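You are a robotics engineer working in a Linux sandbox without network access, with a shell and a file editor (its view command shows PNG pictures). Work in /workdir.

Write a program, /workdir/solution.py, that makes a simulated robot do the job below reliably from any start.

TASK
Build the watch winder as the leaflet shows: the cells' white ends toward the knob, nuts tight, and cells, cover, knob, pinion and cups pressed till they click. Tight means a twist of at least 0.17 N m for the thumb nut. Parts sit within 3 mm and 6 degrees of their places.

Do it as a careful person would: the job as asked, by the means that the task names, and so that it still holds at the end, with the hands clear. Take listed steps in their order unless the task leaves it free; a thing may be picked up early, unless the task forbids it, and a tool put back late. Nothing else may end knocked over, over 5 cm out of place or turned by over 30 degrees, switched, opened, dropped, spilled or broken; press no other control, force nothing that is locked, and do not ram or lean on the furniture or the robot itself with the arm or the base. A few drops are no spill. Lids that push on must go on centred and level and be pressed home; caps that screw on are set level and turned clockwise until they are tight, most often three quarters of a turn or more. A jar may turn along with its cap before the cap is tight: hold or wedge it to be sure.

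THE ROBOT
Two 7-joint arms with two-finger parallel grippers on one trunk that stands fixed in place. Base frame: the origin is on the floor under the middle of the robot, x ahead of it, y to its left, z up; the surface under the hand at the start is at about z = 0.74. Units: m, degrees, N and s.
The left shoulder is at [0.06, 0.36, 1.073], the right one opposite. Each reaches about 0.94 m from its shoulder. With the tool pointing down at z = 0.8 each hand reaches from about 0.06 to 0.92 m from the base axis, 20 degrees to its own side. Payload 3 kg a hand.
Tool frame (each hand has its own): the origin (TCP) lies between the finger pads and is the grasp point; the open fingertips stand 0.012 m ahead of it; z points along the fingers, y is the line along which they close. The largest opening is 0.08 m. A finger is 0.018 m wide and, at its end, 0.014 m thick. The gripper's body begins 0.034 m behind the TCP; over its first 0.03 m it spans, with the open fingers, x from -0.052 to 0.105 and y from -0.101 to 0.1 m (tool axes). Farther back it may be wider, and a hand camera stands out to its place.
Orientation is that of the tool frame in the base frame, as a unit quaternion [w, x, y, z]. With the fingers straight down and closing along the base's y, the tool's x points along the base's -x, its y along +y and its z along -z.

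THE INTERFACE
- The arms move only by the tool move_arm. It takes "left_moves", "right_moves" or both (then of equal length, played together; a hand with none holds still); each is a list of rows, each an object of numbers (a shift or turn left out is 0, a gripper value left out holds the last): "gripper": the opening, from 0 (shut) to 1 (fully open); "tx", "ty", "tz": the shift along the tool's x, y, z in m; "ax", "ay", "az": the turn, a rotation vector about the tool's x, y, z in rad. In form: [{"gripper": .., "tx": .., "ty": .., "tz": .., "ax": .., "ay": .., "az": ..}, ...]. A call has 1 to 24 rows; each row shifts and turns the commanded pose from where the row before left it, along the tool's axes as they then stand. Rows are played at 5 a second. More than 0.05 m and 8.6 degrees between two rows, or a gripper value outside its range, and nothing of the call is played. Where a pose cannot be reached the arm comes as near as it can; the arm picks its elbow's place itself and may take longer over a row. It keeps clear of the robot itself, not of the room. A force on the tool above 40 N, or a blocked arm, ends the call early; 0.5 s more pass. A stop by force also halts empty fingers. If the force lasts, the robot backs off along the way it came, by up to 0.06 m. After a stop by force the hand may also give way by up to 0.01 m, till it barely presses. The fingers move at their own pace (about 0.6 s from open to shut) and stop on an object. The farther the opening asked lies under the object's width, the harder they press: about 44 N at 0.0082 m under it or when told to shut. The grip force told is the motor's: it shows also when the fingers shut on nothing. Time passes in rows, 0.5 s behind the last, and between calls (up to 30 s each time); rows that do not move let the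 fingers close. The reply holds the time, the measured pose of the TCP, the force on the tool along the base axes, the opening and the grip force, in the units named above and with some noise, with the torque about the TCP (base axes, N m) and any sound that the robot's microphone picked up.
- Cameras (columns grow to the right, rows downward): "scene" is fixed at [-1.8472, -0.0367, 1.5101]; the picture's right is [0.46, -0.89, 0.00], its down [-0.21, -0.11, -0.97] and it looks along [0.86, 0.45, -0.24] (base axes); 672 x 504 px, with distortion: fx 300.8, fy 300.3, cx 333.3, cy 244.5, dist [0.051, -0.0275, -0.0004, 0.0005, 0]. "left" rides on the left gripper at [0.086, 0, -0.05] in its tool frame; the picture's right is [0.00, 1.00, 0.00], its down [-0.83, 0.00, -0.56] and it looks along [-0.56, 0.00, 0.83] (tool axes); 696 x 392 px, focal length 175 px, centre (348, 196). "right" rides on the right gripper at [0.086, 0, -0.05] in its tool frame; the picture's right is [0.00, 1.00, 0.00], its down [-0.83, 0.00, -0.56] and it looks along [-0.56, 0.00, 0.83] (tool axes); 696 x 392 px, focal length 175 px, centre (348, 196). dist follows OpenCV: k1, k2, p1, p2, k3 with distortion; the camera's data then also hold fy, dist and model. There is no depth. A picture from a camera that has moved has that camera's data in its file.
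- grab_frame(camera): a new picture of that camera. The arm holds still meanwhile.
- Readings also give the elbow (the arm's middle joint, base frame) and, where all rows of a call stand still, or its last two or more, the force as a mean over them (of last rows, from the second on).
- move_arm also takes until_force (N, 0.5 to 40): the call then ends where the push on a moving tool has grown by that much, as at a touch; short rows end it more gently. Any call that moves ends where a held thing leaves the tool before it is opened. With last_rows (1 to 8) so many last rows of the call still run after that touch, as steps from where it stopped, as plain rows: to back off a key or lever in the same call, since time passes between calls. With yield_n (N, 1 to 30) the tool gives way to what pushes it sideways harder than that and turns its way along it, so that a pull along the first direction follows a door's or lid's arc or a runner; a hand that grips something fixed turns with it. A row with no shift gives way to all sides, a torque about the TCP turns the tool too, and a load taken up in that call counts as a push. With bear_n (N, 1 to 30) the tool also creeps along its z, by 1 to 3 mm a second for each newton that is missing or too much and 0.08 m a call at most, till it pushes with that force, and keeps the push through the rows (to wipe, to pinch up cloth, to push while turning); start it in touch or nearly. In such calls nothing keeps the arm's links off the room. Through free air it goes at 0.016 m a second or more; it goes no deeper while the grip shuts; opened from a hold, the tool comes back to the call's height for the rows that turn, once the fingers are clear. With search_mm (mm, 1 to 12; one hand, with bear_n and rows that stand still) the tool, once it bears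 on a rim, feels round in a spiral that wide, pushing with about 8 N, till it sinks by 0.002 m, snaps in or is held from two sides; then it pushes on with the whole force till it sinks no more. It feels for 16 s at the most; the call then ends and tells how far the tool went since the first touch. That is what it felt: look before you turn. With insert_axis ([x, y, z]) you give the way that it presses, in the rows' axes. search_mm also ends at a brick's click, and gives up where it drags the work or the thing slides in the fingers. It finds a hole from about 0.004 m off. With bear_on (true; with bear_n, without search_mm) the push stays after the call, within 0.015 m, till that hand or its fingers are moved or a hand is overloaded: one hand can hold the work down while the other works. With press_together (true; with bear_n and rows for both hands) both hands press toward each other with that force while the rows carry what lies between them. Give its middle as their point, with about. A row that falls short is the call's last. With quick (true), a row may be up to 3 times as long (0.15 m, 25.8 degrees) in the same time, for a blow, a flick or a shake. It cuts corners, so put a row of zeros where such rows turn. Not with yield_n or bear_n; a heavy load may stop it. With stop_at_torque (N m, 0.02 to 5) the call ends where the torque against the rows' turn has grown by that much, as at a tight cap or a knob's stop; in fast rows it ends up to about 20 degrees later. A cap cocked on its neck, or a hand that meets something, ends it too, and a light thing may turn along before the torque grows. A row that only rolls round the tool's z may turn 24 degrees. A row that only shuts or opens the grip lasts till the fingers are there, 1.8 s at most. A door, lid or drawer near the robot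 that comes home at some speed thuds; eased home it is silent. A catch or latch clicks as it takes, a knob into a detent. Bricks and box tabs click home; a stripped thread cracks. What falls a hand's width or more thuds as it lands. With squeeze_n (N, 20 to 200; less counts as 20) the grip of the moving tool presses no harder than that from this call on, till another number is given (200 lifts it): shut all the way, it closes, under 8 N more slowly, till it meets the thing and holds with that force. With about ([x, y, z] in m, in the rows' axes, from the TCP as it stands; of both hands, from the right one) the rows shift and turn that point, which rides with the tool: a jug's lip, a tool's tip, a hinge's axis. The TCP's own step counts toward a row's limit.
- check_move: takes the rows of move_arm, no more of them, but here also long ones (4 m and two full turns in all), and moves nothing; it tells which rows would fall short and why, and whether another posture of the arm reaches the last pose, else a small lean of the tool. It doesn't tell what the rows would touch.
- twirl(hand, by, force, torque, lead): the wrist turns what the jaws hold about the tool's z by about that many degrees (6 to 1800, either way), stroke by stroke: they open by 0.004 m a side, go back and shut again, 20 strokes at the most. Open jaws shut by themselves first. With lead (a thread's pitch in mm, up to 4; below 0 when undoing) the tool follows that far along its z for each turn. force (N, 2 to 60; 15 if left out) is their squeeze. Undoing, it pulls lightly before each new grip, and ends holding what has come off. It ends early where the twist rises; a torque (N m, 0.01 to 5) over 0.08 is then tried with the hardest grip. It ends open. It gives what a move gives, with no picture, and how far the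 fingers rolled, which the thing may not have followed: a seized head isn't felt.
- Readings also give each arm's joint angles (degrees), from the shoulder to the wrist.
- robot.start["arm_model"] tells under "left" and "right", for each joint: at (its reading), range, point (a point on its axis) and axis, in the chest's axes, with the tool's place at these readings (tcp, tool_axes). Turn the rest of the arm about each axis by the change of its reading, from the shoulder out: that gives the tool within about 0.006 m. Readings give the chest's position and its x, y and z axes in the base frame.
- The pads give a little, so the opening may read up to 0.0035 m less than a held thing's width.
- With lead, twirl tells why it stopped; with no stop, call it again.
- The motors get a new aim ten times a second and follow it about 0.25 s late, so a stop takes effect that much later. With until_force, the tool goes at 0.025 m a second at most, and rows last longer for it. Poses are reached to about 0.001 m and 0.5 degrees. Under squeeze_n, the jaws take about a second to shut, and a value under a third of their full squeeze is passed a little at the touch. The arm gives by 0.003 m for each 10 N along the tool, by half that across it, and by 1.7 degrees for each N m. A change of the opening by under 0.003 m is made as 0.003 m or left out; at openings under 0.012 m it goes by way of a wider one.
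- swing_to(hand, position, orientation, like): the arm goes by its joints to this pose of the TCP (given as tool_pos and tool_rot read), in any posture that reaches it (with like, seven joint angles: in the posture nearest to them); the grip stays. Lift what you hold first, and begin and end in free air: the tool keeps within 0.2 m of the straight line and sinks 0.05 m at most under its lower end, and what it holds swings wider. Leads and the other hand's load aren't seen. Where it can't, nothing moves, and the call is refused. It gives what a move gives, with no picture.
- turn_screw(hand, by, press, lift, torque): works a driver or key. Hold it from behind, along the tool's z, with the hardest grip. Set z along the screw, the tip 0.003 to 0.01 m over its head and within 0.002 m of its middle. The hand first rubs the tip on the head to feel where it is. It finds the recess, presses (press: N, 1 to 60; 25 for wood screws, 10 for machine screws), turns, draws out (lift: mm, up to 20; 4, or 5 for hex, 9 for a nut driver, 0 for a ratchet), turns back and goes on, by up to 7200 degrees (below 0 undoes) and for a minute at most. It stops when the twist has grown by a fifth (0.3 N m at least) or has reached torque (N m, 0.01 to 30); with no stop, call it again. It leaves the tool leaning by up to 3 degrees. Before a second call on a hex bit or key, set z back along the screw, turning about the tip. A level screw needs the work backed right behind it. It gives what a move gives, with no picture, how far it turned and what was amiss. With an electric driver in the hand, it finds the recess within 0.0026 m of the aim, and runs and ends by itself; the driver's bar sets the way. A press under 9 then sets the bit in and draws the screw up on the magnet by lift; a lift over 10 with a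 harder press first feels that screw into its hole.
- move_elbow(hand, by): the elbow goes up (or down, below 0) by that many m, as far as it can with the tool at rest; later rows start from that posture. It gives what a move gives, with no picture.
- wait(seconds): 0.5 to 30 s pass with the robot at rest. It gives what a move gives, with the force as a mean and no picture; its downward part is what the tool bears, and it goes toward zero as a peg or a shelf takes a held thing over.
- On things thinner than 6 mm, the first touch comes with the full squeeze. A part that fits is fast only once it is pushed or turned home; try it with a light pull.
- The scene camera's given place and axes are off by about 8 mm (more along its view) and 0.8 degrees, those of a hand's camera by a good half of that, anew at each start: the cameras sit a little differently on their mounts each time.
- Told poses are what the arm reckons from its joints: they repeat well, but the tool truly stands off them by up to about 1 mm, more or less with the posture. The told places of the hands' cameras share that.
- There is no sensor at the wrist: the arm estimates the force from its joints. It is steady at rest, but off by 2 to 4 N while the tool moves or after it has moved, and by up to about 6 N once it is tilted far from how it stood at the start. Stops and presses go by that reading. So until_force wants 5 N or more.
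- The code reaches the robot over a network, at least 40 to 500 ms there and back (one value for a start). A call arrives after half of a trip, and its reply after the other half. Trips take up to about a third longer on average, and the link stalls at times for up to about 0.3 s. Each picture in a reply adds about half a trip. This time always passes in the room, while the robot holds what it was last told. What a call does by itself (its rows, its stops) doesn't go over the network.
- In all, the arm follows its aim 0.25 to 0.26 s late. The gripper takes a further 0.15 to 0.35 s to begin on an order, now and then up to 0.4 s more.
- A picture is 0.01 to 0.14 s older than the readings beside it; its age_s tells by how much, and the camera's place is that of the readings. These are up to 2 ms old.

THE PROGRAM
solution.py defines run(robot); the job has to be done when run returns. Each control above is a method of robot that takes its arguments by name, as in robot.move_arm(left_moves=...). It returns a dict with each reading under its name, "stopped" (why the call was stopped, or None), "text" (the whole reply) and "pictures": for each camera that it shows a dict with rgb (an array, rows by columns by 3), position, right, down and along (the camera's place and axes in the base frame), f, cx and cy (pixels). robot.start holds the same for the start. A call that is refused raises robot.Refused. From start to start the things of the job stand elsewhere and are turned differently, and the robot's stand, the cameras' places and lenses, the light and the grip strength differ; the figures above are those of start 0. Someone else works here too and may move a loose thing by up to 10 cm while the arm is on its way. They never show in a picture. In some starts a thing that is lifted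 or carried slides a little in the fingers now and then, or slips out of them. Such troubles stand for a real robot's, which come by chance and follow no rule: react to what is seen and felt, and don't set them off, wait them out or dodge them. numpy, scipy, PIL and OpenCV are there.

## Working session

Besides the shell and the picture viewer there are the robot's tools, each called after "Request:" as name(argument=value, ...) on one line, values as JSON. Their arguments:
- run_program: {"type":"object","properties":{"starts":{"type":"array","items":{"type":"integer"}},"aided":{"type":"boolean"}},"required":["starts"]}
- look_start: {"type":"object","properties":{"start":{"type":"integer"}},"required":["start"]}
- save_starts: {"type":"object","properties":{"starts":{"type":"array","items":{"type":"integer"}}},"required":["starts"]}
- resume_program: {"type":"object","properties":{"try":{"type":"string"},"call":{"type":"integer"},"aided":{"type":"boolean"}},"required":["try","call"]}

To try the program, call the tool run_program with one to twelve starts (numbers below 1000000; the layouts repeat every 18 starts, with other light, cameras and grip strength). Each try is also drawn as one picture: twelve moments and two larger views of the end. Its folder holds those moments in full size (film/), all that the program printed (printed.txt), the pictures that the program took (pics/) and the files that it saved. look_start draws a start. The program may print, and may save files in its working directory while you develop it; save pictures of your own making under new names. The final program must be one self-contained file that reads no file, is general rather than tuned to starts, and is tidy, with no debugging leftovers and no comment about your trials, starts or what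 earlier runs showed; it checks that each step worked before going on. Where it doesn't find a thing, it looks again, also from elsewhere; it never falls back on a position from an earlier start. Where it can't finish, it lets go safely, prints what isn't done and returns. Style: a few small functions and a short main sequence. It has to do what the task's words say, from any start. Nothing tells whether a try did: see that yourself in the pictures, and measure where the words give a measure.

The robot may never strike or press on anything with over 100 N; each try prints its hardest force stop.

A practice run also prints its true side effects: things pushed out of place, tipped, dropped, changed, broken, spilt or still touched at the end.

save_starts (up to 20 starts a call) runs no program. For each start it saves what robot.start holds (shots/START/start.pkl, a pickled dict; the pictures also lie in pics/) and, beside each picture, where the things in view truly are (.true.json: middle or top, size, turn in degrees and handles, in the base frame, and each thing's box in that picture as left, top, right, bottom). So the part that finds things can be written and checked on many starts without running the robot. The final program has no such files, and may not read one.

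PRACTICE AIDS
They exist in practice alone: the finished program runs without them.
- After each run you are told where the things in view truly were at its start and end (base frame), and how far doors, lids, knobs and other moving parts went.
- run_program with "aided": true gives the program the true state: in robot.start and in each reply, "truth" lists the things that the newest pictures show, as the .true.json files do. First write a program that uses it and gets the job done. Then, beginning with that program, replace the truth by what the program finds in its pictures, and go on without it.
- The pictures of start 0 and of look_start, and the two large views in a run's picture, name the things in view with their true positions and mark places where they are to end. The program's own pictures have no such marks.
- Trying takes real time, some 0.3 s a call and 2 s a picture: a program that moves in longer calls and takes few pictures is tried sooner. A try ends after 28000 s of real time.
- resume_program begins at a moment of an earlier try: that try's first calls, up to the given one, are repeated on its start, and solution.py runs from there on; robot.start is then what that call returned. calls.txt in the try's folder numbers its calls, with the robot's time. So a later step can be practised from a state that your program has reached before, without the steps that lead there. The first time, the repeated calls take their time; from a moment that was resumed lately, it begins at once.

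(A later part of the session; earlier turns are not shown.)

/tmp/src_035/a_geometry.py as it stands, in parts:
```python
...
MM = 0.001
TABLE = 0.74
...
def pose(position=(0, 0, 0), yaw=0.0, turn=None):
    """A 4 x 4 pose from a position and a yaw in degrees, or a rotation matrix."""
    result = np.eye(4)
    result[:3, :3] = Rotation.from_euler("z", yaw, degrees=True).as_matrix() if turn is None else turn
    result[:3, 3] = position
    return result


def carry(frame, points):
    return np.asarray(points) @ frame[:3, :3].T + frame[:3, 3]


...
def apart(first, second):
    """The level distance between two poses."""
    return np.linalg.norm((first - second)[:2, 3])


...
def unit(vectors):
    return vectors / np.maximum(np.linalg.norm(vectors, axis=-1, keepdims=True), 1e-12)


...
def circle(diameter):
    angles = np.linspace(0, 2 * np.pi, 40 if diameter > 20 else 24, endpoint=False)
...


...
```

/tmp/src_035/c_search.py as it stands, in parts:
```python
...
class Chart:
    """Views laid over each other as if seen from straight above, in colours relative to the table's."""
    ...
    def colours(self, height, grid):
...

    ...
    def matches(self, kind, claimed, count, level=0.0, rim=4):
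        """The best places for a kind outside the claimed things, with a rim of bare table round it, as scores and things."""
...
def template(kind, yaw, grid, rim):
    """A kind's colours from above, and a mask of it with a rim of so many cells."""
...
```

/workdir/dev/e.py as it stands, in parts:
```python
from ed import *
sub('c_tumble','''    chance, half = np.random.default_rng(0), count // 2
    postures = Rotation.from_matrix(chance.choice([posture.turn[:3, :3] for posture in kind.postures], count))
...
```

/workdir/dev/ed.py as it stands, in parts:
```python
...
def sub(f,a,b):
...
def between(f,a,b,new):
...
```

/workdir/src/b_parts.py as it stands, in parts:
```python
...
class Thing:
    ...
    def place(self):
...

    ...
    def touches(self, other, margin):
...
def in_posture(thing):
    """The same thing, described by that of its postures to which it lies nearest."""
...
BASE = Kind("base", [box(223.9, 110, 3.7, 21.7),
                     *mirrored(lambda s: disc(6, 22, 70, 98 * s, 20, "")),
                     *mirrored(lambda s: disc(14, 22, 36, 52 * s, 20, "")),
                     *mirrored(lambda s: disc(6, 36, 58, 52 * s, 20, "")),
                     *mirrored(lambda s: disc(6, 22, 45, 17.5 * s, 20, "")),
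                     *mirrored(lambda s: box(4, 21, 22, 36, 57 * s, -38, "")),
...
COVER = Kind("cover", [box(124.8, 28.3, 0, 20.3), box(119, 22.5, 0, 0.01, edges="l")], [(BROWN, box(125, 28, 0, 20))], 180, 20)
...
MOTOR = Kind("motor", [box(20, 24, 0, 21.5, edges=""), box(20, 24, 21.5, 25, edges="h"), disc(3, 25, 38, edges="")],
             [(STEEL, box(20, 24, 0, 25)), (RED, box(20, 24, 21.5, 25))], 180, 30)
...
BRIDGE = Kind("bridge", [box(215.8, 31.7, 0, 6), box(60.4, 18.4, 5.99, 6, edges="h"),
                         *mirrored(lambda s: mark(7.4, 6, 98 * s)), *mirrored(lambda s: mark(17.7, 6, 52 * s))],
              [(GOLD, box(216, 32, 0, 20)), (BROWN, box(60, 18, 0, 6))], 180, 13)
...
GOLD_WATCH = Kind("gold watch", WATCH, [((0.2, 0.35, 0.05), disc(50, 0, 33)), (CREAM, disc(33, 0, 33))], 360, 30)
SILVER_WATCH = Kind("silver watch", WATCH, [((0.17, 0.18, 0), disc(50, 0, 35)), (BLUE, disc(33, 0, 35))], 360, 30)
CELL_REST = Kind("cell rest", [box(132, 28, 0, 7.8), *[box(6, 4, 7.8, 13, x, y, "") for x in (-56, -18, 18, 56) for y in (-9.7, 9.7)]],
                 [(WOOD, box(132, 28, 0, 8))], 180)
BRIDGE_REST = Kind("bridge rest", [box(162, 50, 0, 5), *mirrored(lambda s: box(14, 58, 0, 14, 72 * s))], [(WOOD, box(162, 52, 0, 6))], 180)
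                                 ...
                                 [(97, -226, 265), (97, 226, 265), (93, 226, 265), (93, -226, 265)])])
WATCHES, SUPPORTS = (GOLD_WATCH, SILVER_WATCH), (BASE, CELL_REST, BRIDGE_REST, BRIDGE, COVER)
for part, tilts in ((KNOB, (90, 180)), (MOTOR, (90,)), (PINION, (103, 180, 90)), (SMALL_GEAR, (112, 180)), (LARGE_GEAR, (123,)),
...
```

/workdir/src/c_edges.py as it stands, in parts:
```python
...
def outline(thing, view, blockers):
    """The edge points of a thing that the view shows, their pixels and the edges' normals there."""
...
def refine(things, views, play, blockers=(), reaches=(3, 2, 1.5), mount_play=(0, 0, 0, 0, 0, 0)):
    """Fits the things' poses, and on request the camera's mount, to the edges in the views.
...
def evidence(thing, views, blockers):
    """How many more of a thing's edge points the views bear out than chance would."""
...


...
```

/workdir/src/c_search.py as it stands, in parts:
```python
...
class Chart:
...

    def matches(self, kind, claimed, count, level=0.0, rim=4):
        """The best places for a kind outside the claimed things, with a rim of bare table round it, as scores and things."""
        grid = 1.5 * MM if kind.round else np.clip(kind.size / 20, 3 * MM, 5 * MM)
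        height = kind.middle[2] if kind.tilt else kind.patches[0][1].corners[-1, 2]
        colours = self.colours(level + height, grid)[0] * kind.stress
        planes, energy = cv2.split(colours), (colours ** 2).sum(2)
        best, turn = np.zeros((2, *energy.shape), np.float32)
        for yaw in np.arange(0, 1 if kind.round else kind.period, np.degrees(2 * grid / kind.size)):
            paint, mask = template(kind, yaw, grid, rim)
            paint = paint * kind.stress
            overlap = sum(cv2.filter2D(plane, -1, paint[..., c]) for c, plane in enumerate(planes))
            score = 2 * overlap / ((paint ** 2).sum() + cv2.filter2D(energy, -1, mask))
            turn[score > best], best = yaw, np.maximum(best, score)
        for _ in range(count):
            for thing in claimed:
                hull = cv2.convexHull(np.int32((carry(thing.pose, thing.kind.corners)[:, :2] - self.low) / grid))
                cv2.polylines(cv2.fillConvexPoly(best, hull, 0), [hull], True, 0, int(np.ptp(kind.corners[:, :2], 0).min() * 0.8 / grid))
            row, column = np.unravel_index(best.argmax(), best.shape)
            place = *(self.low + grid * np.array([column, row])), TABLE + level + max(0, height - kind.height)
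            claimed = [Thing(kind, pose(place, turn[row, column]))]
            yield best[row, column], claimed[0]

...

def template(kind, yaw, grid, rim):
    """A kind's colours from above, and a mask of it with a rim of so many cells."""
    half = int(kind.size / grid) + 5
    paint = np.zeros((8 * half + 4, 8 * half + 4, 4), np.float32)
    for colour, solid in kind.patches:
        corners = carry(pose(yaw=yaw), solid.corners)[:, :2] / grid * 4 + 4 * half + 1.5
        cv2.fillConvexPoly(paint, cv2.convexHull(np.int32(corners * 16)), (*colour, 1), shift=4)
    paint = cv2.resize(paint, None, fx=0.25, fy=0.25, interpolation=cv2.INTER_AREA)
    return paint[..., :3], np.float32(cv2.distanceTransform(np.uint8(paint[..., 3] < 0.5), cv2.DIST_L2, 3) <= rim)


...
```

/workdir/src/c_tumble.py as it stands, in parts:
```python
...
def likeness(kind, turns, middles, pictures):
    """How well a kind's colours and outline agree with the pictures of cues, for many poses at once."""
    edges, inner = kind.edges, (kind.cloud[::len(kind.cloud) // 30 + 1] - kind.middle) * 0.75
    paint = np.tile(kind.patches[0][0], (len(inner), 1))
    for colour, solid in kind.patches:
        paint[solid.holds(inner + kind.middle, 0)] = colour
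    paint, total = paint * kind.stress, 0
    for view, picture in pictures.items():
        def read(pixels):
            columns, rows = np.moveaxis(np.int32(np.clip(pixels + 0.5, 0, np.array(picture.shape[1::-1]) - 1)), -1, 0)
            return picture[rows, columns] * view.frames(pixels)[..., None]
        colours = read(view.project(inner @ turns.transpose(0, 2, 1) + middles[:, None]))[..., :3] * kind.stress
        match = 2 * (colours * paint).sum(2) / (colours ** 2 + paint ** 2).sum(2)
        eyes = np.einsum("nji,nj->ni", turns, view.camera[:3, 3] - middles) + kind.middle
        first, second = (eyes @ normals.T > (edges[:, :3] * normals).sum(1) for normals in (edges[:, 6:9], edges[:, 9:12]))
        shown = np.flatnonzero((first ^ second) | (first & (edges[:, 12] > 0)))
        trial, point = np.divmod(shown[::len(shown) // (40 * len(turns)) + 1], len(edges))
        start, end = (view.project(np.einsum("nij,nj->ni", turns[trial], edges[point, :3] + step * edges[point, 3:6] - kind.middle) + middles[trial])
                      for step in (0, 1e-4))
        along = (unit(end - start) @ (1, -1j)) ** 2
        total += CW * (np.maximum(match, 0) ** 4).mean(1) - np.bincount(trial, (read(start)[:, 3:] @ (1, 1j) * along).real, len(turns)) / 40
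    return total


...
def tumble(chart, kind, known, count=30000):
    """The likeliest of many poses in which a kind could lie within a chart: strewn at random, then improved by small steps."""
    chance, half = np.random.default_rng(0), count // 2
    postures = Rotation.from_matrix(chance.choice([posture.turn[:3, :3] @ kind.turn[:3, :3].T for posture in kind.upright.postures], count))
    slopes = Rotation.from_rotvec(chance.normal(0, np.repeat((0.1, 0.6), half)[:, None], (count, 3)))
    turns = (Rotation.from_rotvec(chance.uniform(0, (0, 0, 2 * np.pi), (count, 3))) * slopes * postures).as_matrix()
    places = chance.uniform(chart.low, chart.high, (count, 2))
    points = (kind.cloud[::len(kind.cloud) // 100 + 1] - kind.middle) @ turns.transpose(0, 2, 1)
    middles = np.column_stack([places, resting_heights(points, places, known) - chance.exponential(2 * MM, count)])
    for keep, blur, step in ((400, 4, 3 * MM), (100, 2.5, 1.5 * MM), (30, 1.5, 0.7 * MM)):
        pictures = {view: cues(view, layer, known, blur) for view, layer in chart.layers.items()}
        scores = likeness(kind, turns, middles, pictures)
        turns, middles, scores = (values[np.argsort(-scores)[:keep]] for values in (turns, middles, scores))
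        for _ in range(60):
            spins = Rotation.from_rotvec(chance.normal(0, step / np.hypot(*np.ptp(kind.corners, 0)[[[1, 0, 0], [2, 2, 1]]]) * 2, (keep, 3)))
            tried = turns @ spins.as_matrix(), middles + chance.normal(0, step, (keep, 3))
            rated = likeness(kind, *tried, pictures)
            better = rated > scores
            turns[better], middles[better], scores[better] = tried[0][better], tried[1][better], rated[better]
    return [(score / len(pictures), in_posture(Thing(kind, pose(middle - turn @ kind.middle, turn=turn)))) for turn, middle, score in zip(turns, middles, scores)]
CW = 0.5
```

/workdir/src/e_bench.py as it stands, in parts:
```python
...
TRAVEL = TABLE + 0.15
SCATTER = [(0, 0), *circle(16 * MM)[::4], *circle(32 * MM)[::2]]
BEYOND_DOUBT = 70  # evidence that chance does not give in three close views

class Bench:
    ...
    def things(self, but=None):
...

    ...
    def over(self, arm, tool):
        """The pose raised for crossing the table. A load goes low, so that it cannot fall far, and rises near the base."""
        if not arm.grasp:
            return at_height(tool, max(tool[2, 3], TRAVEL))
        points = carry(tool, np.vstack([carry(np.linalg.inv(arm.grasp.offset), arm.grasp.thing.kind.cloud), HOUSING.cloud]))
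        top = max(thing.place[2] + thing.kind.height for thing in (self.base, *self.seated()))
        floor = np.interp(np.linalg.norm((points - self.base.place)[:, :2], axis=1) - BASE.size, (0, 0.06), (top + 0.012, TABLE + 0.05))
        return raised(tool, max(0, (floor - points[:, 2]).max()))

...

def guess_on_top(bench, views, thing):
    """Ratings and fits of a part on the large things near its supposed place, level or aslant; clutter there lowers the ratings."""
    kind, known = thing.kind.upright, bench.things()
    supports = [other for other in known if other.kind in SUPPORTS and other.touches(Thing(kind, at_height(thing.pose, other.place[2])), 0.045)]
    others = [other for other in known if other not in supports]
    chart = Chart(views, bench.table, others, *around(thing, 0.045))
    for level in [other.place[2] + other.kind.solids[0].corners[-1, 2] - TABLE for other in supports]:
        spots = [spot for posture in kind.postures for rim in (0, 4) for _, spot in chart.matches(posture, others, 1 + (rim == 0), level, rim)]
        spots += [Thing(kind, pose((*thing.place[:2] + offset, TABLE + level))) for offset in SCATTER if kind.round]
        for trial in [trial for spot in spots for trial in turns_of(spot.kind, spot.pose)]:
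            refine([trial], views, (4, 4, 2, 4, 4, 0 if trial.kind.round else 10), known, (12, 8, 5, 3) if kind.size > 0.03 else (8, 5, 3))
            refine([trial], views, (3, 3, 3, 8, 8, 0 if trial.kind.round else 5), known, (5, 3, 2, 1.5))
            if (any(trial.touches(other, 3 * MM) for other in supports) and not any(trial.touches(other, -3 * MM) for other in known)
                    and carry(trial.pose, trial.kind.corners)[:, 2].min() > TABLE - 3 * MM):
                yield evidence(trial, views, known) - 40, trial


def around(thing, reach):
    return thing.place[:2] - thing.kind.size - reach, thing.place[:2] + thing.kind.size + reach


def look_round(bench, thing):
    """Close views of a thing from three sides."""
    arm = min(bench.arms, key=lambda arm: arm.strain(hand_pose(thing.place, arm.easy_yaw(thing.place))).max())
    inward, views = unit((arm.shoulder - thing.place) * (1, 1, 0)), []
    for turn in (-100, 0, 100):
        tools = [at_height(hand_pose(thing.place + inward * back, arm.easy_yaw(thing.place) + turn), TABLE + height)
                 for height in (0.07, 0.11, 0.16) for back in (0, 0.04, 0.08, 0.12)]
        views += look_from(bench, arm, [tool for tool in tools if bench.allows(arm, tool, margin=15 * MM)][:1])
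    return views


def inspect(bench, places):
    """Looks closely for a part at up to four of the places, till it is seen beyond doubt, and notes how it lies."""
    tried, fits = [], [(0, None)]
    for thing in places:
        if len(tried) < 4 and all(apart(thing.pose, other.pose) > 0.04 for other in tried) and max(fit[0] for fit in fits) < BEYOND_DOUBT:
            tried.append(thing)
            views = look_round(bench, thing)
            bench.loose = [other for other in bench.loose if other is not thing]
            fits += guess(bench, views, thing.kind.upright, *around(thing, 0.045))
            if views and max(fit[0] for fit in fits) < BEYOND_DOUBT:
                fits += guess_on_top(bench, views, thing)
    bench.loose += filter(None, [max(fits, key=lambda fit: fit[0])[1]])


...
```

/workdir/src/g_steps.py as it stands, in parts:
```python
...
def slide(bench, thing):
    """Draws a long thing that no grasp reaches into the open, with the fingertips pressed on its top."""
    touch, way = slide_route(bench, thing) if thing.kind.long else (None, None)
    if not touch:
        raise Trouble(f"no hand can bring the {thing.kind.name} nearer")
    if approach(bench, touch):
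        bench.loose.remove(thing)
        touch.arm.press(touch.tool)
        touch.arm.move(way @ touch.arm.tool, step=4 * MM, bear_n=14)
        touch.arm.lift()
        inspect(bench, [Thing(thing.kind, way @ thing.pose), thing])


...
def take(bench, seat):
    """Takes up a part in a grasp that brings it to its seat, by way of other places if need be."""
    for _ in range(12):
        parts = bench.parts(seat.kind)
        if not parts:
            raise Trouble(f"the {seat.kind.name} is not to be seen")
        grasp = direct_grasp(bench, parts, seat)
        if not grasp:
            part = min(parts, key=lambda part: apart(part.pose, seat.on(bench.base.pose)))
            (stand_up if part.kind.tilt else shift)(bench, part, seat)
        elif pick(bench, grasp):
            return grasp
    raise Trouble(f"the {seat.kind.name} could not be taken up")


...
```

```bash
cd /workdir/dev; for f in u1.py u3.py p5.py x5.py log.py rl.py sm.sh ev.sh L.sh ed.py; do echo "=== $f"; cat $f; done
```

```text
=== u1.py
from p1 import *
import dl
from multiprocessing import Pool
I=pickle.load(open('/tmp/perch.pkl','rb'))
def add(run,ns,kind,p):
    R=recs(run); rs=[R[n] for n in ns]; c=[t for r in rs for t in r['truth'] if t['name']==NAMES.get(kind,kind)]
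    I.append(dict(key=run[9:],recs=rs,kind=kind,on='base',p=np.array(p),truth=min(c,key=lambda t:np.linalg.norm(np.array(t['centre'])-p))))
add('035_start103',(389,393,397),'large gear',(.695,.092,.8)); add('035_start109',(483,490,494),'bridge',(.653,-.027,.8))
if os.path.exists('/tmp/drops.pkl'): I+=pickle.load(open('/tmp/drops.pkl','rb'))
def f(i):
    it=I[i]; b,V=load(it); kind=KD[it['kind']]; t0=time.time(); t=it['truth']; known=b.things()
    if not t or np.abs(it['p']-t['centre'])[:2].max()>0.07: return ''
    F=tumble(b.chart(V,it['p'][:2]-0.07,it['p'][:2]+0.07),kind,known); t1=time.time()-t0; O=[]
    for s,x in F:
        refine([x],V,(3,3,3,8,8,0 if kind.round else 5),known,(4,3,2,1.5)); y=in_posture(x)
        tilt=np.degrees(np.arccos(np.clip(x.pose[2,2],-1,1))); dt=abs(tilt-t['tilt']) if kind not in(SPACER,BRIDGE,CELL) else 0 if kind is CELL else min(abs(tilt-t['tilt']),abs(180-tilt-t['tilt']))
        O.append((s,evidence(x,V,known),np.linalg.norm(carry(x.pose,x.kind.middle)-t['centre'])*1000,dt))
    O=np.array(O); ok=(O[:,2]<4)&(O[:,3]<15); far=O[:,2]>10; m=lambda k,c:O[k,c].max() if k.any() else -9
    return f"{i:3} {it['key']:7}{it['kind']:11}{it['on']:9} T{t['tilt']:4}{round(t['foot_top_z'][0]*1000-740):3} {t1:.0f}/{time.time()-t0:.0f}s ok {ok.sum():2} s {m(ok,0):.2f}/{m(~ok,0):.2f} ev {m(ok,1):.0f}/{m(~ok,1):.0f}/{m(far,1):.0f} best {O[O[:,1].argmax(),2:].round()}"+(' BAD' if not ok[O[:,1].argmax()] else '')
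if __name__=='__main__':
    for a in sys.argv[2:]: exec(a,vars(dl))
    with Pool(2) as P:
        L=[l for l in P.map(f,eval(sys.argv[1]),1) if l]
    for l in L:
        if 'BAD' in l or len(L)<14: print(l)
    print(len(L),sum('BAD' in l for l in L))
=== u3.py
from u1 import *
def feats(b,V,kind,p,known):
    ch=Chart(V,None,[],p[:2]-0.07,p[:2]+0.07); O=[]; X=[]; pics={v:cues(v,l,known,1.5) for v,l in ch.layers.items()}
    for s,x in tumble(ch,kind.postures[-1] if kind is MOTOR else kind,known):
        refine([x],V,(3,3,3,8,8,5),known,(4,3,2,1.5)); ev=0; n=0
        for v in V:
            y=Thing(x.kind,x.pose); refine([y],[v],(0.3,0.3,0.3,0,0,0),known,(2.5,1.5)); ev+=evidence(y,[v],known); n+=len(outline(y,v,known)[0])
        a=x.pose[None,:3,:3],carry(x.pose,x.kind.middle)[None]; dl.CW=0; e=likeness(x.kind,*a,pics)[0]/len(V); dl.CW=1; c=likeness(x.kind,*a,pics)[0]/len(V)-e; dl.CW=0.5
        low=carry(x.pose,x.kind.corners)[:,2].min()-TABLE
        ok=(low<0.003 or any(x.touches(o,0.003) for o in known)) and low>-0.003 and not any(x.touches(o,-0.003) for o in known)
        O.append((s,evidence(x,V,known),ev,n,e,c,ok)); X.append(x)
    return np.array(O),X
def g(i):
    it=I[i]; b,V=load(it); kind=KD[it['kind']]; t=it['truth']; known=b.things()
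    if not t or np.abs(it['p']-t['centre'])[:2].max()>0.07: return None
    O,X=feats(b,V,kind,it['p'],known); err=np.array([np.linalg.norm(carry(x.pose,x.kind.middle)-t['centre'])*1000 for x in X])
    tl=np.array([np.degrees(np.arccos(np.clip((x.pose@x.kind.turn)[2,2],-1,1))) for x in X]); dt=abs(tl-t['tilt']) if kind not in(SPACER,BRIDGE,CELL) else 0*tl if kind is CELL else np.minimum(abs(tl-t['tilt']),abs(180-tl-t['tilt']))
    x=X[np.argmax(O[:,2]-1000*(err>10))]; F,_=feats(b,V,kind,it['p'],known+[x])
    return i,kind.name,np.c_[O,err,dt],F
if __name__=='__main__':
    with Pool(2) as P: pickle.dump([r for r in P.map(g,eval(sys.argv[1]),1) if r],open(sys.argv[2],'wb'))
=== p5.py
from p1 import *
import dl
from multiprocessing import Pool
I=[it for it in pickle.load(open('/tmp/perch.pkl','rb'))]
def f(i):
    it=I[i]; b,V=load(it); kind=KD[it['kind']]; t0=time.time(); rng=np.random.default_rng(i+100); t=it['truth']
    dl.look_round=lambda bench,thing:V; n=len(b.loose)
    inspect(b,[Thing(kind,pose(it['p']+[*rng.normal(0,0.007,2),0]))]); s=f"{it['key']:7}{it['kind']:11}{it['on']:9} T {t and (t['tilt'],round(t['foot_top_z'][0]*1000-740))} {time.time()-t0:.0f}s "
    if len(b.loose)==n: return s+'NOTHING'
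    x=b.loose[-1]; e=t and np.linalg.norm(carry(x.pose,x.kind.middle)-t['centre'])*1000
    s+=f"k{kind.postures.index(x.kind)} z{x.place[2]*1000-740:.0f} t{np.degrees(np.arccos(min(1,x.pose[2,2]))):.0f} err {e and round(e)} "
    g=next(grasps(b,x,SLANTS),None); tg=turning_grasps(b,x) if x.kind.tilt else []
    s+=f"grasp {g and (round(np.linalg.norm(lean_of(g.tool))),round(g.tool[2,1],2))} turning {len(tg)}"
    return s+(' BAD' if (e or 0)>4 or not g else '')
if __name__=='__main__':
    with Pool(2) as P:
        for l in sorted(P.map(f,range(len(I)),1)):
            if 'BAD' in l or 'NOTHING' in l: print(l)
=== x5.py

# ======== development: deliberate drops
DROP=dict(p=0.15,left=None,grasp=None,rng=None,count={})
_play=Arm.play
def _play2(self,rows,**o):
    g=self.grasp
    if DROP['rng'] is None: DROP['rng']=np.random.default_rng(int(self.robot.start['left_tool_pos'][0]*1e4)+globals().get('SEED',0))
    if g and g is not DROP['grasp']:
        k=len(DEV['bench'].done); DROP['grasp']=g; DROP['left']=DROP['rng'].integers(2,16) if DROP['rng'].random()<DROP['p'] and DROP['count'].get(k,0)<2 else None
    if g and DROP['left'] is not None and not o:
        i=DROP['left']; DROP['left']-=len(rows)
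        if i<len(rows):
            DROP['left']=None; T=self.tool.copy()
            for r in rows[:i+3]: T=T@twist(np.array([r.get(a,0) for a in('tx','ty','tz','ax','ay','az')]))
            load=Thing(g.thing.kind,at_height(T@np.linalg.inv(g.offset),TABLE+0.005))
            if len(DEV['bench'].done)<8 and g.thing.kind is not COVER or not load.touches(DEV['bench'].base,0.01) and not BASE.solids[0].holds(carry(np.linalg.inv(DEV['bench'].base.pose),load.place),0.01):
                rows=[dict(r) for r in rows[:i+4]]; rows[i]['gripper']=min(1,(self.opening+0.006)/0.08); k=len(DEV['bench'].done); DROP['count'][k]=DROP['count'].get(k,0)+1
                self.grasp=None; _play(self,rows); self.handled=Thing(g.thing.kind,self.tool@np.linalg.inv(g.offset)); log('  FAKE left the tool',g.thing.kind.name,pstr(self.tool@np.linalg.inv(g.offset)))
                raise Trouble(f'the {g.thing.kind.name} was dropped')
    return _play(self,rows,**o)
Arm.play=_play2
=== log.py


# ======== development logging
import pickle, re, time, os
np.set_printoptions(precision=2,suppress=True,linewidth=200)
LOG=open('log.txt','w'); T0=time.time(); DEV=dict(n=0,clock=0,truth=[],views=[],bench=None,seen={})
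def log(*a): print(*a,file=LOG); LOG.flush()
def pstr(T): return np.r_[T[:3,3]*1000,Rotation.from_matrix(T[:3,:3]).as_euler('xyz',degrees=True)].round(1)
def _extra(t): return ' | '.join(l for l in t.split('\n') if not re.match(r'(left|right|clock|chest)',l)).replace("the force on the tool changed by as much as was asked; the commanded pose now lies on the row's line, as far along as the tool got",'TOUCH')[:400]
_call=Arm.call
def _call2(self,control,**kw):
    def ctl(**kw):
        r=control(**kw); DEV['n']+=1; DEV['clock']=r['clock']; h=self.name; rows=kw.get(h+'_moves')
        w,x,y,z=r[h+'_tool_rot']; T=pose(r[h+'_tool_pos'],turn=Rotation.from_quat([x,y,z,w]).as_matrix())
        o={k:v for k,v in kw.items() if not k.endswith('_moves') and k!='hand'}
        log(f"    #{DEV['n']} {r['clock']:.1f} {h[0]} {len(rows) if rows else '-'}{o or ''} {(T[:3,3]*1000).round(1)} yaw {yaw_of(T[:3,:3]@DOWN):.1f} lean {np.linalg.norm(lean_of(T)):.1f} j {[round(j) for j in r[h+'_joint angles']]} F {[round(f) for f in r[h+'_contact_force']]} w {r[h+'_grip_width']*1000:.1f} g {r[h+'_grasp_force']} {_extra(r['text'])}")
        return r
    return _call(self,ctl,**kw)
Arm.call=_call2
def _look(self):
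    r=self.robot.grab_frame(camera=self.name); DEV['n']+=1; pic=r['pictures'][self.name]; v=View(pic,self); v.n=DEV['n']; v.truth=r.get('truth') or []
    b=DEV['bench']; g=self.grasp
    rec=dict(n=v.n,arm=self.name,pic={k:x for k,x in pic.items() if k!='rgb'},tool=self.tool,opening=self.opening,mount=self.mount,truth=v.truth,held=g and (g.thing.kind.name,g.offset),state=_state(b))
    with open('views.pkl','ab') as f: pickle.dump(rec,f)
    if not DEV.get('saved') is None or True: cv2.imwrite(f'v{v.n}.png',pic['rgb'][:,:,::-1])
    DEV['view']=v; log(f'    #{v.n} look {self.name}'); return v
Arm.look=_look
def _kn(k): return k.name+(f'#{k.upright.postures.index(k)}' if k.tilt else '')
def _state(b):
    return dict(done=len(b.done),surveys=b.surveys,mounts=[a.mount.round(7).tolist() for a in b.arms],table=b.table and b.table.corners.round(4).tolist(),
        things=[(_kn(t.kind),t.pose.round(6).tolist()) for t in (b.leaflet,b.base,*b.rests,*b.loose) if t],
        held=[a.grasp and (_kn(a.grasp.thing.kind),a.grasp.offset.round(6).tolist(),a.grasp.width) for a in b.arms])
NAMES={'base':'winder base','bridge':'brass bridge','cover':'cell cover','cup':'watch cup','pinion':'red pinion','knob':'speed knob'}
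def _true(view,kind,p):
    c=[t for t in view.truth if t['name']==NAMES.get(kind.name,kind.name)]
    if not c: return 'no truth'
    t=min(c,key=lambda t:np.linalg.norm(np.array(t['centre'][:2])-p[:2,3]))
    d=p[:3,:3].T@(np.array([*t['centre'][:2],t['foot_top_z'][0]])-p[:3,3])*1000
    return f"true {d.round(1)} h {(t['foot_top_z'][1]-t['foot_top_z'][0])*1000:.0f} dyaw {wrap(t['yaw']-yaw_of(p),kind.period or 360) if kind.period else 0:.0f} tilt {t['tilt']}"
def _wrap(name,before=None,after=None):
    f=globals()[name]
    def g(*a,**k):
        if before: before(*a,**k)
        try: r=f(*a,**k)
        except Trouble as e: log(f'  !{name}: {e}'); raise
        except Exception as e:
            import traceback; log(f'  !{name}: CRASH',traceback.format_exc()); raise
        if after: after(r,*a,**k)
        return r
    globals()[name]=g
def _fit_before(b,seat):
    log(f"FIT {SEATS.index(seat)} {seat.kind.name} call {DEV['n']} clock {DEV['clock']:.0f} real {time.time()-T0:.0f}")
    with open('states.txt','a') as f: f.write(repr((DEV['n'],_state(b)))+'\n')
_wrap('fit',_fit_before)
_wrap('take_stock',None,lambda r,b,views,kinds: log(' stock',pstr(b.base.pose),len(b.loose),'of',len(SEATS)-len(b.done),' '.join(f'{_kn(t.kind)}{(t.place[:2]*1000).round()}' for t in b.loose)))
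_wrap('update_stock',None,lambda r,b,views: log(' stock',pstr(b.base.pose),len(b.loose),'of',len(SEATS)-len(b.done),' '.join(f'{_kn(t.kind)}{(t.place[:2]*1000).round()}' for t in b.loose)))
_wrap('left_in_seat',None,lambda r,b,seat: r and log(' LEFT IN SEAT'))
_wrap('calibrate',None,lambda r,b,arm,marks: log(' mount',arm.name,pstr(arm.mount)))
_wrap('approach',lambda b,g: log(f' approach {_kn(g.thing.kind)} {g.arm.name} {pstr(g.thing.pose)} lean {np.linalg.norm(lean_of(g.tool)):.0f} strain {g.arm.strain(g.tool)}'),
      lambda r,b,g: log('  there',r,_kn(g.thing.kind),pstr(g.thing.pose),'agree %.2f'%measure(Thing(g.thing.kind,g.thing.pose),[DEV['view']],b.things(but=g.thing),(1.5,)),_true(DEV['view'],g.thing.kind,g.thing.pose)))
def _insp0(b,ts): DEV['i0']=DEV['n']; DEV['l0']=[x for x in b.loose if x not in ts]
def _insp(r,b,ts):
    f=[x for x in b.loose if x not in DEV['l0']]; t=ts[0] if ts else None
    if t: log(f" INSPECT {DEV['i0']} {DEV['n']} {_kn(t.kind)} {pstr(t.pose)[:2]} ->",*([_kn(f[0].kind),pstr(f[0].pose),_true(DEV['view'],t.kind,f[0].pose)] if f else ['nothing',_true(DEV['view'],t.kind,t.pose)]))
_wrap('inspect',_insp0,_insp)
_wrap('set_down',lambda b,g,p: log(f' set_down {g.thing.kind.name} {pstr(p)}'))
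_wrap('drag_base',lambda b,route: log(' drag',pstr(b.base.pose),pstr(route[-1])))
_wrap('locate_base',None,lambda r,b,views: log('  base moved %.1f'%(r*1000),pstr(b.base.pose)[[0,1,5]],'agree %.2f'%measure(Thing(BASE,b.base.pose),views,[*b.seated(),*b.loose,*b.loads()],(1.5,)),_true(views[-1],BASE,b.base.pose)))
def _hold(grasp,view):
    t=grasp.load; p=t.pose; a=refine([t],[view],(2,2,2,4,4,0 if t.kind.round else 2),(),(5,3,2,1.5))
    D=np.linalg.inv(view.tool); d=(D[:3,:3]@(t.place-p[:3,3]))*1000; r=D[:3,:3]@Rotation.from_matrix(t.pose[:3,:3]@p[:3,:3].T).as_rotvec(degrees=True)
    log('  hold agree %.2f'%a,d.round(1),r.round(1),_true(view,t.kind,p))
_wrap('check_hold',lambda g,v:(DEV.update(z=g.offset[2,3]),_hold(g,v)),lambda r,g,v:g.offset[2,3]>DEV['z'] and log('  SLID %.1f'%((g.offset[2,3]-DEV['z'])*1000)))
def _seated(r,bench,arm,seat):
    v=DEV['view']; home=seat.on(bench.base.pose); t=Thing(seat.kind,home); a=refine([t],[v],(1,1,3,2,2,0 if t.kind.round else 2),[bench.base,*bench.seated()])
    if seat.kind in WATCHES: turn_to_crown(t,[v])
    log('  SEATED',seat.kind.name,'click',arm.clicked,'agree %.2f'%a,pstr(np.linalg.inv(home)@t.pose),_true(v,seat.kind,home))
_wrap('confirm',None,_seated)
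_st=Arm.straighten
def _st2(self): log('  straighten',self.name); _st(self)
Arm.straighten=_st2
for _n,_sig in (('press',0),('wiggle',0)):
    def _mk(n,f):
        def g(self,goal,*a,**k):
            r=f(self,goal,*a,**k); log(f'  {n}{a}{k or ""} h {r*1000:.1f} off {((self.tool-goal)[:2,3]*1000).round(1)} click {self.clicked}'); return r
        return g
    setattr(Arm,_n,_mk(_n,getattr(Arm,_n)))
_binit=Bench.__init__
def _binit2(self,robot):
    _binit(self,robot); DEV['bench']=self
    if 'STATE' in globals():
        DEV['n'],s=STATE; KD={_kn(k):k for u in[BASE,LEAFLET,CELL_REST,BRIDGE_REST,*PARTS] for k in u.postures}; c=np.array(s['table']); self.table=Solid(c[:4]/MM,c[4:]/MM,edges=''); self.surveys=s['surveys']; self.stocked=True
        for a,m,h in zip(self.arms,s['mounts'],s['held']):
            a.mount=np.array(m); a.grasp=h and Grasp(a,Thing(KD[h[0]],np.eye(4)),np.array(h[1]),h[2])
        for n,p in s['things']:
            t=Thing(KD[n],np.array(p))
            if n=='leaflet': self.leaflet=t
            elif n=='base': self.base=t
            elif 'rest' in n: self.rests.append(t)
            else: self.loose.append(t)
        self.done=SEATS[:s['done']]
Bench.__init__=_binit2
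if 'STATE' in globals():
    def run(robot):
        bench=Bench(robot)
        for seat in SEATS[len(bench.done):globals().get('UNTIL',99)]: persist(bench,fit,seat)
=== rl.py
from dl import *
import sys
KD={k.name+(f'#{i}' if i else ''):k for u in[BASE,LEAFLET,CELL_REST,BRIDGE_REST,*PARTS] for i,k in enumerate(u.postures)}
NAMES={'base':'winder base','bridge':'brass bridge','cover':'cell cover','cup':'watch cup','pinion':'red pinion','knob':'speed knob'}
class FR: start={f'{h}_{k}':v for h,s in(('left',1),('right',-1)) for k,v in dict(tool_rot=[0,0,1,0],tool_pos=[0.35,0.55*s,1.05],grip_width=0.08,**{'joint angles':[0]*7}).items()}
def recs(run):
    out={}
    with open(f'/workdir/runs/{run}/views.pkl','rb') as f:
        while True:
            try: r=pickle.load(f); r['run']=run; out[r['n']]=r
            except EOFError: return out
def bench_of(s):
    b=Bench(FR())
    if s['table']: c=np.array(s['table']); b.table=Solid(c[:4]/MM,c[4:]/MM,edges='')
    for a,m,h in zip(b.arms,s['mounts'],s['held']):
        a.mount=np.array(m); a.grasp=h and Grasp(a,Thing(KD[h[0]],np.eye(4)),np.array(h[1]),h[2])
    for n,p in s['things']:
        t=Thing(KD[n],np.array(p))
        if n=='leaflet': b.leaflet=t
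        elif n=='base': b.base=t
        elif 'rest' in n: b.rests.append(t)
        else: b.loose.append(t)
    b.done=SEATS[:s['done']]; b.surveys=s['surveys']; return b
def view_of(r,b):
    arm=b.arms[r['arm']=='right']; arm.tool,arm.opening=r['tool'],r['opening']
    v=View(dict(r['pic'],rgb=cv2.imread(f"/workdir/runs/{r['run']}/v{r['n']}.png")[:,:,::-1].copy()),arm); v.truth=r['truth']; v.n=r['n']; return v
def at(run,n):
    r=recs(run)[n]; b=bench_of(r['state']); return b,view_of(r,b)
def draw(ch,table,things,g=0.0022):
    a=ch.colours(0.012,g)[0]*[1,1,2]
    l=np.stack([a[...,2]+(2*a[...,0]+a[...,1])/3,a[...,2]+(-a[...,0]+a[...,1])/3,a[...,2]-(a[...,0]+2*a[...,1])/3],-1)
    im=np.ascontiguousarray(np.clip(np.exp(l)*120,0,255).astype(np.uint8)[...,::-1])
    if table: cv2.polylines(im,[np.int32((table.corners[:4,:2]-ch.low)/g)],True,(255,0,0))
    for t in things:
        cv2.polylines(im,[cv2.convexHull(np.int32((carry(t.pose,t.kind.corners)[:,:2]-ch.low)/g+0.5))],True,(0,255,0))
        cv2.putText(im,t.kind.name[:7],np.int32((t.place[:2]-ch.low)/g+[8,-8]),0,0.35,(255,255,255))
    return im
=== sm.sh
#!/bin/bash
# sm.sh RUNNO : troubles and key events of each start of a run
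for d in /workdir/runs/$1_*; do echo "== $(basename $d) $(grep '^FIT' $d/log.txt | tail -1)"; grep -E '^FIT|^  !|passed its limit|left the tool|thud|crack|^ drag' $d/log.txt | awk '/^FIT/{f=$2" "$3;next}{print "  ["f"] "$0}' | sed -E 's/ j \[[^]]*\]//; s/stops so far[^|]*\|//; s/\(the readings.*//' | cut -c1-${2:-210}; done
=== ev.sh
#!/bin/bash
# ev.sh RUN FROM TO: events without the moves
awk -v a=${2:-0} -v b=${3:-99999} '/^    #/{n=substr($1,2)+0; next} n>=a&&n<=b{print n":"$0}' /workdir/runs/$1/log.txt | grep -vE 'straighten|base moved [01]\.|: approach|: mount' | sed -E "s/  +/ /g; s/ 740\. 0\. 0\.//; s/ click False//; s/\[ /[/g" | cut -c1-${4:-150}
=== L.sh
#!/bin/bash
# L.sh RUN FROM TO [width]: log lines between two call numbers
awk -v a=$2 -v b=$3 '/^    #/{n=substr($1,2)+0} n>=a&&n<=b' /workdir/runs/$1/log.txt | sed -E "s/head pan[^|]*\|?//; s/stops so far[^|]*\|?//; s/; the commanded pose.*//; s/\(the readings.*//; s/  +/ /g; s/\{'squeeze_n': 200\}//; s/the (left|right) tool went since the first touch/went/" | cut -c1-${4:-200}
=== ed.py
def _p(f): return '/workdir/'+f if '/' in f else f'/workdir/src/{f}.py'
def sub(f,a,b):
    f=_p(f); s=open(f).read(); assert s.count(a)==1,(f,a,s.count(a)); open(f,'w').write(s.replace(a,b))
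def between(f,a,b,new):
    f=_p(f); s=open(f).read(); i=s.index(a); j=s.index(b,i) if b else len(s); open(f,'w').write(s[:i]+new+s[j:])
```

```bash
cd /workdir/dev; cat p1.py dl.py; python3 - <<'E'
from ed import *
sub('c_tumble','total += CW * (','total += 0.5 * (')
sub('c_tumble','\nCW = 0.5','')
sub('c_tumble','''    return [(score / len(pictures), in_posture(Thing(kind, pose(middle - turn @ kind.middle, turn=turn)))) for turn, middle, score in zip(turns, middles, scores)]''',
'''    return [in_posture(Thing(kind, pose(middle - turn @ kind.middle, turn=turn))) for turn, middle in zip(turns, middles)]


def rests_among(thing, known):
    """Whether a thing lies on the table or on others, and in none of them."""
    low = carry(thing.pose, thing.kind.corners)[:, 2].min() - TABLE
    return ((low < 3 * MM or any(thing.touches(other, 3 * MM) for other in known))
            and low > -3 * MM and not any(thing.touches(other, -3 * MM) for other in known))


def evidence_in_clutter(thing, views, known):
    """The evidence for a thing, with a little play in each view, less what the best of many chance fits would get."""
    total = 0
    for view in views:
        trial = copy(thing)
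        refine([trial], [view], (0.3, 0.3, 0.3, 0, 0, 0), known, (2.5, 1.5))
        total += evidence(trial, [view], known)
    return total - 4 * np.sqrt(sum(len(outline(thing, view, known)[0]) for view in views))''')
between('e_bench','def guess_on_top','def around','''def guess_any_pose(bench, views, thing):
    """Ratings and fits of a part that may lie on or against other things near its supposed place."""
    kind, known = thing.kind.upright, bench.things()
    chart = Chart(views, None, (), thing.place[:2] - 0.07, thing.place[:2] + 0.07)
    for trial in tumble(chart, kind.postures[-1] if kind is MOTOR else kind, known):
        refine([trial], views, (3, 3, 3, 8, 8, 5), known, (4, 3, 2, 1.5))
        if rests_among(trial, known):
            yield evidence_in_clutter(trial, views, known), in_posture(trial)


''')
sub('e_bench','fits += guess_on_top(','fits += guess_any_pose(')
sub('e_bench','SCATTER = [(0, 0), *circle(16 * MM)[::4], *circle(32 * MM)[::2]]\n','')
sub('b_parts','WATCHES, SUPPORTS = (GOLD_WATCH, SILVER_WATCH), (BASE, CELL_REST, BRIDGE_REST, BRIDGE, COVER)','WATCHES = GOLD_WATCH, SILVER_WATCH')
sub('c_search','def matches(self, kind, claimed, count, level=0.0, rim=4):','def matches(self, kind, claimed, count):')
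sub('c_search','self.colours(level + height, grid)','self.colours(height, grid)')
sub('c_search','template(kind, yaw, grid, rim)\n','template(kind, yaw, grid)\n')
sub('c_search','TABLE + level + max(0','TABLE + max(0')
sub('c_search','''def template(kind, yaw, grid, rim):
    """A kind's colours from above, and a mask of it with a rim of so many cells."""''','''def template(kind, yaw, grid):
    """A kind's colours from above, and a mask of it with a rim."""''')
sub('c_search','cv2.DIST_L2, 3) <= rim)','cv2.DIST_L2, 3) <= 4)')
E
grep -n "SUPPORTS\|SCATTER" ../src/*.py *.py | head
```

```text
from rl import *
import re
def items():
    out=[]
    for d in sorted(glob.glob('/workdir/runs/031_*')):
        run=os.path.basename(d); R=recs(run); prev=[]
        for m in re.finditer(r'PERCH (\d+) (\d+) \|(.*?)\|(.*?)\|(.*)',open(d+'/log.txt').read()):
            rs=[R[n] for n in sorted(R) if int(m[1])<n<=int(m[2])]
            if not rs: continue
            kind=KD[m[3]]; p=np.array(eval(m[5])); b=bench_of(rs[0]['state'])
            c=[t for r in rs for t in r['truth'] if t['name']==NAMES.get(kind.name,kind.name) and np.linalg.norm(np.array(t['centre'][:2])-p[:2])<0.15 and t['centre'][2]>0.7
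               and not any(np.linalg.norm(o.place[:2]-t['centre'][:2])<0.006 for o in b.parts(kind)) and not any(np.linalg.norm(np.array(o)-t['centre'])<0.006 for o in prev)]
            t=min(c[::-1],key=lambda t:np.linalg.norm(np.array(t['centre'][:2])-p[:2])) if c else None
            if t: prev.append(t['centre'])
            out.append(dict(key=f'{run[9:]}:{m[2]}',recs=rs,kind=m[3],on=m[4],p=p,truth=t))
    return out
def crop(v,P,half,sz=150):
    c=v.project(P); r=half*175/carry(np.linalg.inv(v.camera),P)[2]; k=sz/(2*r)
    M=np.array([[k,0,sz/2-k*c[0]],[0,k,sz/2-k*c[1]]]); return cv2.warpAffine(v.image[...,::-1].astype(np.uint8),M,(sz,sz),flags=cv2.INTER_CUBIC)
def load(it):
    b=bench_of(it['recs'][0]['state']); return b,[view_of(r,b) for r in it['recs']]
if __name__=='__main__':
    I=items(); pickle.dump(I,open('/tmp/perch.pkl','wb')); ims=[]
    for it in sorted(I,key=lambda it:it['on']):
        b,V=load(it); t=it['truth']; P=np.array(t['centre']) if t else it['p']*(1,1,0)+(0,0,0.76)
        im=crop(V[len(V)//2],P,0.06 if it['kind'] in('cover','cup') else 0.045,130)
        cv2.putText(im,f"{it['key']} {it['kind'][:7]}",(2,10),0,0.35,(0,255,255))
        if t: cv2.putText(im,f"t{t['tilt']} z{t['foot_top_z'][0]*1000-740:.0f} d{np.linalg.norm(P[:2]-it['p'][:2])*1000:.0f}",(2,126),0,0.35,(0,255,255))
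        ims.append(im)
    print(len(I)); sheet(ims,11)
import glob,pickle,types,json,time,os
import numpy as np
np.set_printoptions(precision=2,suppress=True,linewidth=220)
SRC=''.join(open(f).read() for f in sorted(glob.glob('/workdir/src/*.py')))
exec(compile(SRC,'SRC','exec'),globals())
class FakeArm:
    def __init__(s,name): s.name=name; s.mount=np.eye(4)
def mkview(pic,arm):
    arm.tool=pose(pic['tool_pos'],turn=pic['tool_R']); arm.opening=pic['grip']; v=View(pic,arm); v.pic=pic; return v
def loadset(run):
    arms={h:FakeArm(h) for h in ('left','right')}; V={}
    for f in sorted(glob.glob(f'/workdir/runs/{run}/v_*.pkl')):
        n=os.path.basename(f)[2:-4]; V[n]=mkview(pickle.load(open(f,'rb')),arms[n.split('_')[0]])
    truth={}
    for v in V.values():
        for t in v.pic['truth']: truth[(t['name'],tuple(t['centre']))]=t
    return arms,V,list(truth.values())
RUNS=[os.path.basename(p) for p in sorted(glob.glob('/workdir/runs/00[67]_*'))]
def mstr(m): return np.r_[m[:3,3]*1000,Rotation.from_matrix(m[:3,:3]).as_rotvec(degrees=True)]
def pstr(T): return np.r_[T[:3,3]*1000,Rotation.from_matrix(T[:3,:3]).as_euler('xyz',degrees=True)]
def overlay(view,things,blockers=(),sz=380,pad=6):
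    P=[outline(t,view,blockers)[1] for t in things]; uv=np.vstack(P)
    if len(uv)==0: return np.zeros((sz,sz,3),np.uint8)
    c=(uv.min(0)+uv.max(0))/2; r=(uv.max(0)-uv.min(0)).max()/2+pad; k=sz/(2*r)
    M=np.array([[k,0,sz/2-k*c[0]],[0,k,sz/2-k*c[1]]])
    im=cv2.warpAffine(view.image[...,::-1].astype(np.uint8),M,(sz,sz),flags=cv2.INTER_CUBIC)
    for q in uv@M[:,:2].T+M[:,2]: cv2.circle(im,(int(q[0]*16),int(q[1]*16)),10,(0,255,0),-1,cv2.LINE_AA,4)
    return im
def sheet(ims,n,path='/workdir/pics/a.png'):
    ims=list(ims)
    while len(ims)%n: ims.append(ims[0]*0)
    cv2.imwrite(path,np.vstack([np.hstack(ims[i:i+n]) for i in range(0,len(ims),n)]))
```

```bash
cd /workdir/dev; python3 - <<'E'
from ed import *
sub('e_bench','''    inward, views = unit((arm.shoulder - thing.place) * (1, 1, 0)), []
''','''    inward, views = unit((arm.shoulder - thing.place) * (1, 1, 0)), []
    heights = (0.11, 0.14, 0.17) if apart(thing.pose, bench.base.pose) < BASE.size else (0.07, 0.11, 0.16)
''')
sub('e_bench','for height in (0.07, 0.11, 0.16) for back','for height in heights for back')
sub('g_steps','(stand_up if part.kind.tilt else shift)','(stand_up if part.kind.tilt and not part.perched else shift)')
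sub('g_steps','''    if not touch:
        raise Trouble''','''    if not touch:
        bench.loose.remove(thing)
        raise Trouble''')
sub('e_bench','(top + 0.012, TABLE + 0.05)','(top + 0.016, TABLE + 0.05)')
E
cat r4.py; sed -n '/^def take_stock/,/^def update_stock/p' ../src/e_bench.py
```

```text
from r1 import *
import dl
from multiprocessing import Pool
RUNS=[os.path.basename(d) for p in sys.argv[1:] for d in sorted(glob.glob(f'/workdir/runs/{p}_*'))]
def f(run):
    R=recs(run); txt=open(f'/workdir/runs/{run}/log.txt').read(); head=txt.split(' mount right')[0]
    s1,cal=re.split(r'\n stock',head)[:2]
    b=Bench(FR()); V=[view_of(R[int(n)],b) for n in re.findall(r'#(\d+) look',s1)]; C=[view_of(R[int(n)],b) for n in re.findall(r'#(\d+) look',cal)]
    t0=time.time(); b.table,b.leaflet=Chart(V[:8],high=(1.2,0.64)).table()
    dl.look_from=lambda bench,arm,tools:[v for v in C if v.arm is arm]
    take_stock(b,V,(BRIDGE,CUP,LARGE_GEAR))
    for a in b.arms: calibrate(b,a,[b.base,*b.loose])
    take_stock(b,V,PARTS)
    old=[R[n] for n in sorted(R) if n>C[-1].n][0]['state']['mounts']
    dm=np.array([mstr(np.linalg.inv(m)@a.mount) for m,a in zip(old,b.arms)])
    T=truths(dict(recs=[R[v.n] for v in V])); bad=[]; nt=0
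    for t in [b.base,*b.rests,*b.loose]:
        c=[np.linalg.norm(t.place[:2]-x['centre'][:2]) for x in T if x['name']==NAMES.get(t.kind.name,t.kind.name)]
        if not c: nt+=1
        elif min(c)>0.004: bad.append((t.kind.name,round(min(c)*1000)))
    return f"{run} miss {[k.name for k in PARTS if b.missing(k)]} bad {bad} notruth {nt} rests {len(b.rests)} dmount {abs(dm[:,:3]).max():.2f} {abs(dm[:,3:]).max():.2f} {time.time()-t0:.0f}s"
if __name__=='__main__':
    with Pool(2) as P:
        for l in P.imap(f,RUNS): print(l)
def take_stock(bench, views, kinds):
    """Finds the table, the leaflet, the base, the rests and the parts of the given kinds afresh, large things first."""
    bench.table, bench.leaflet = Chart(views, high=(1.2, 0.64)).table()
    chart = bench.chart(views)
    found = chart.find(BASE, [bench.leaflet], 1, least=0.08)
    if not found:
        raise Trouble("the base is not to be seen")
    bench.base, bench.loose = found[0], []
    turn_to_front(bench.base, views)
    bench.rests = chart.find(CELL_REST, [bench.leaflet, bench.base], 1)
    for kind in kinds:
        bench.loose += chart.find(kind, bench.claimed(), bench.missing(kind))
    bench.rests += [Thing(BRIDGE_REST, at_height(bridge.pose, TABLE)) for bridge in bench.parts(BRIDGE)]


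def update_stock(bench, views):
```

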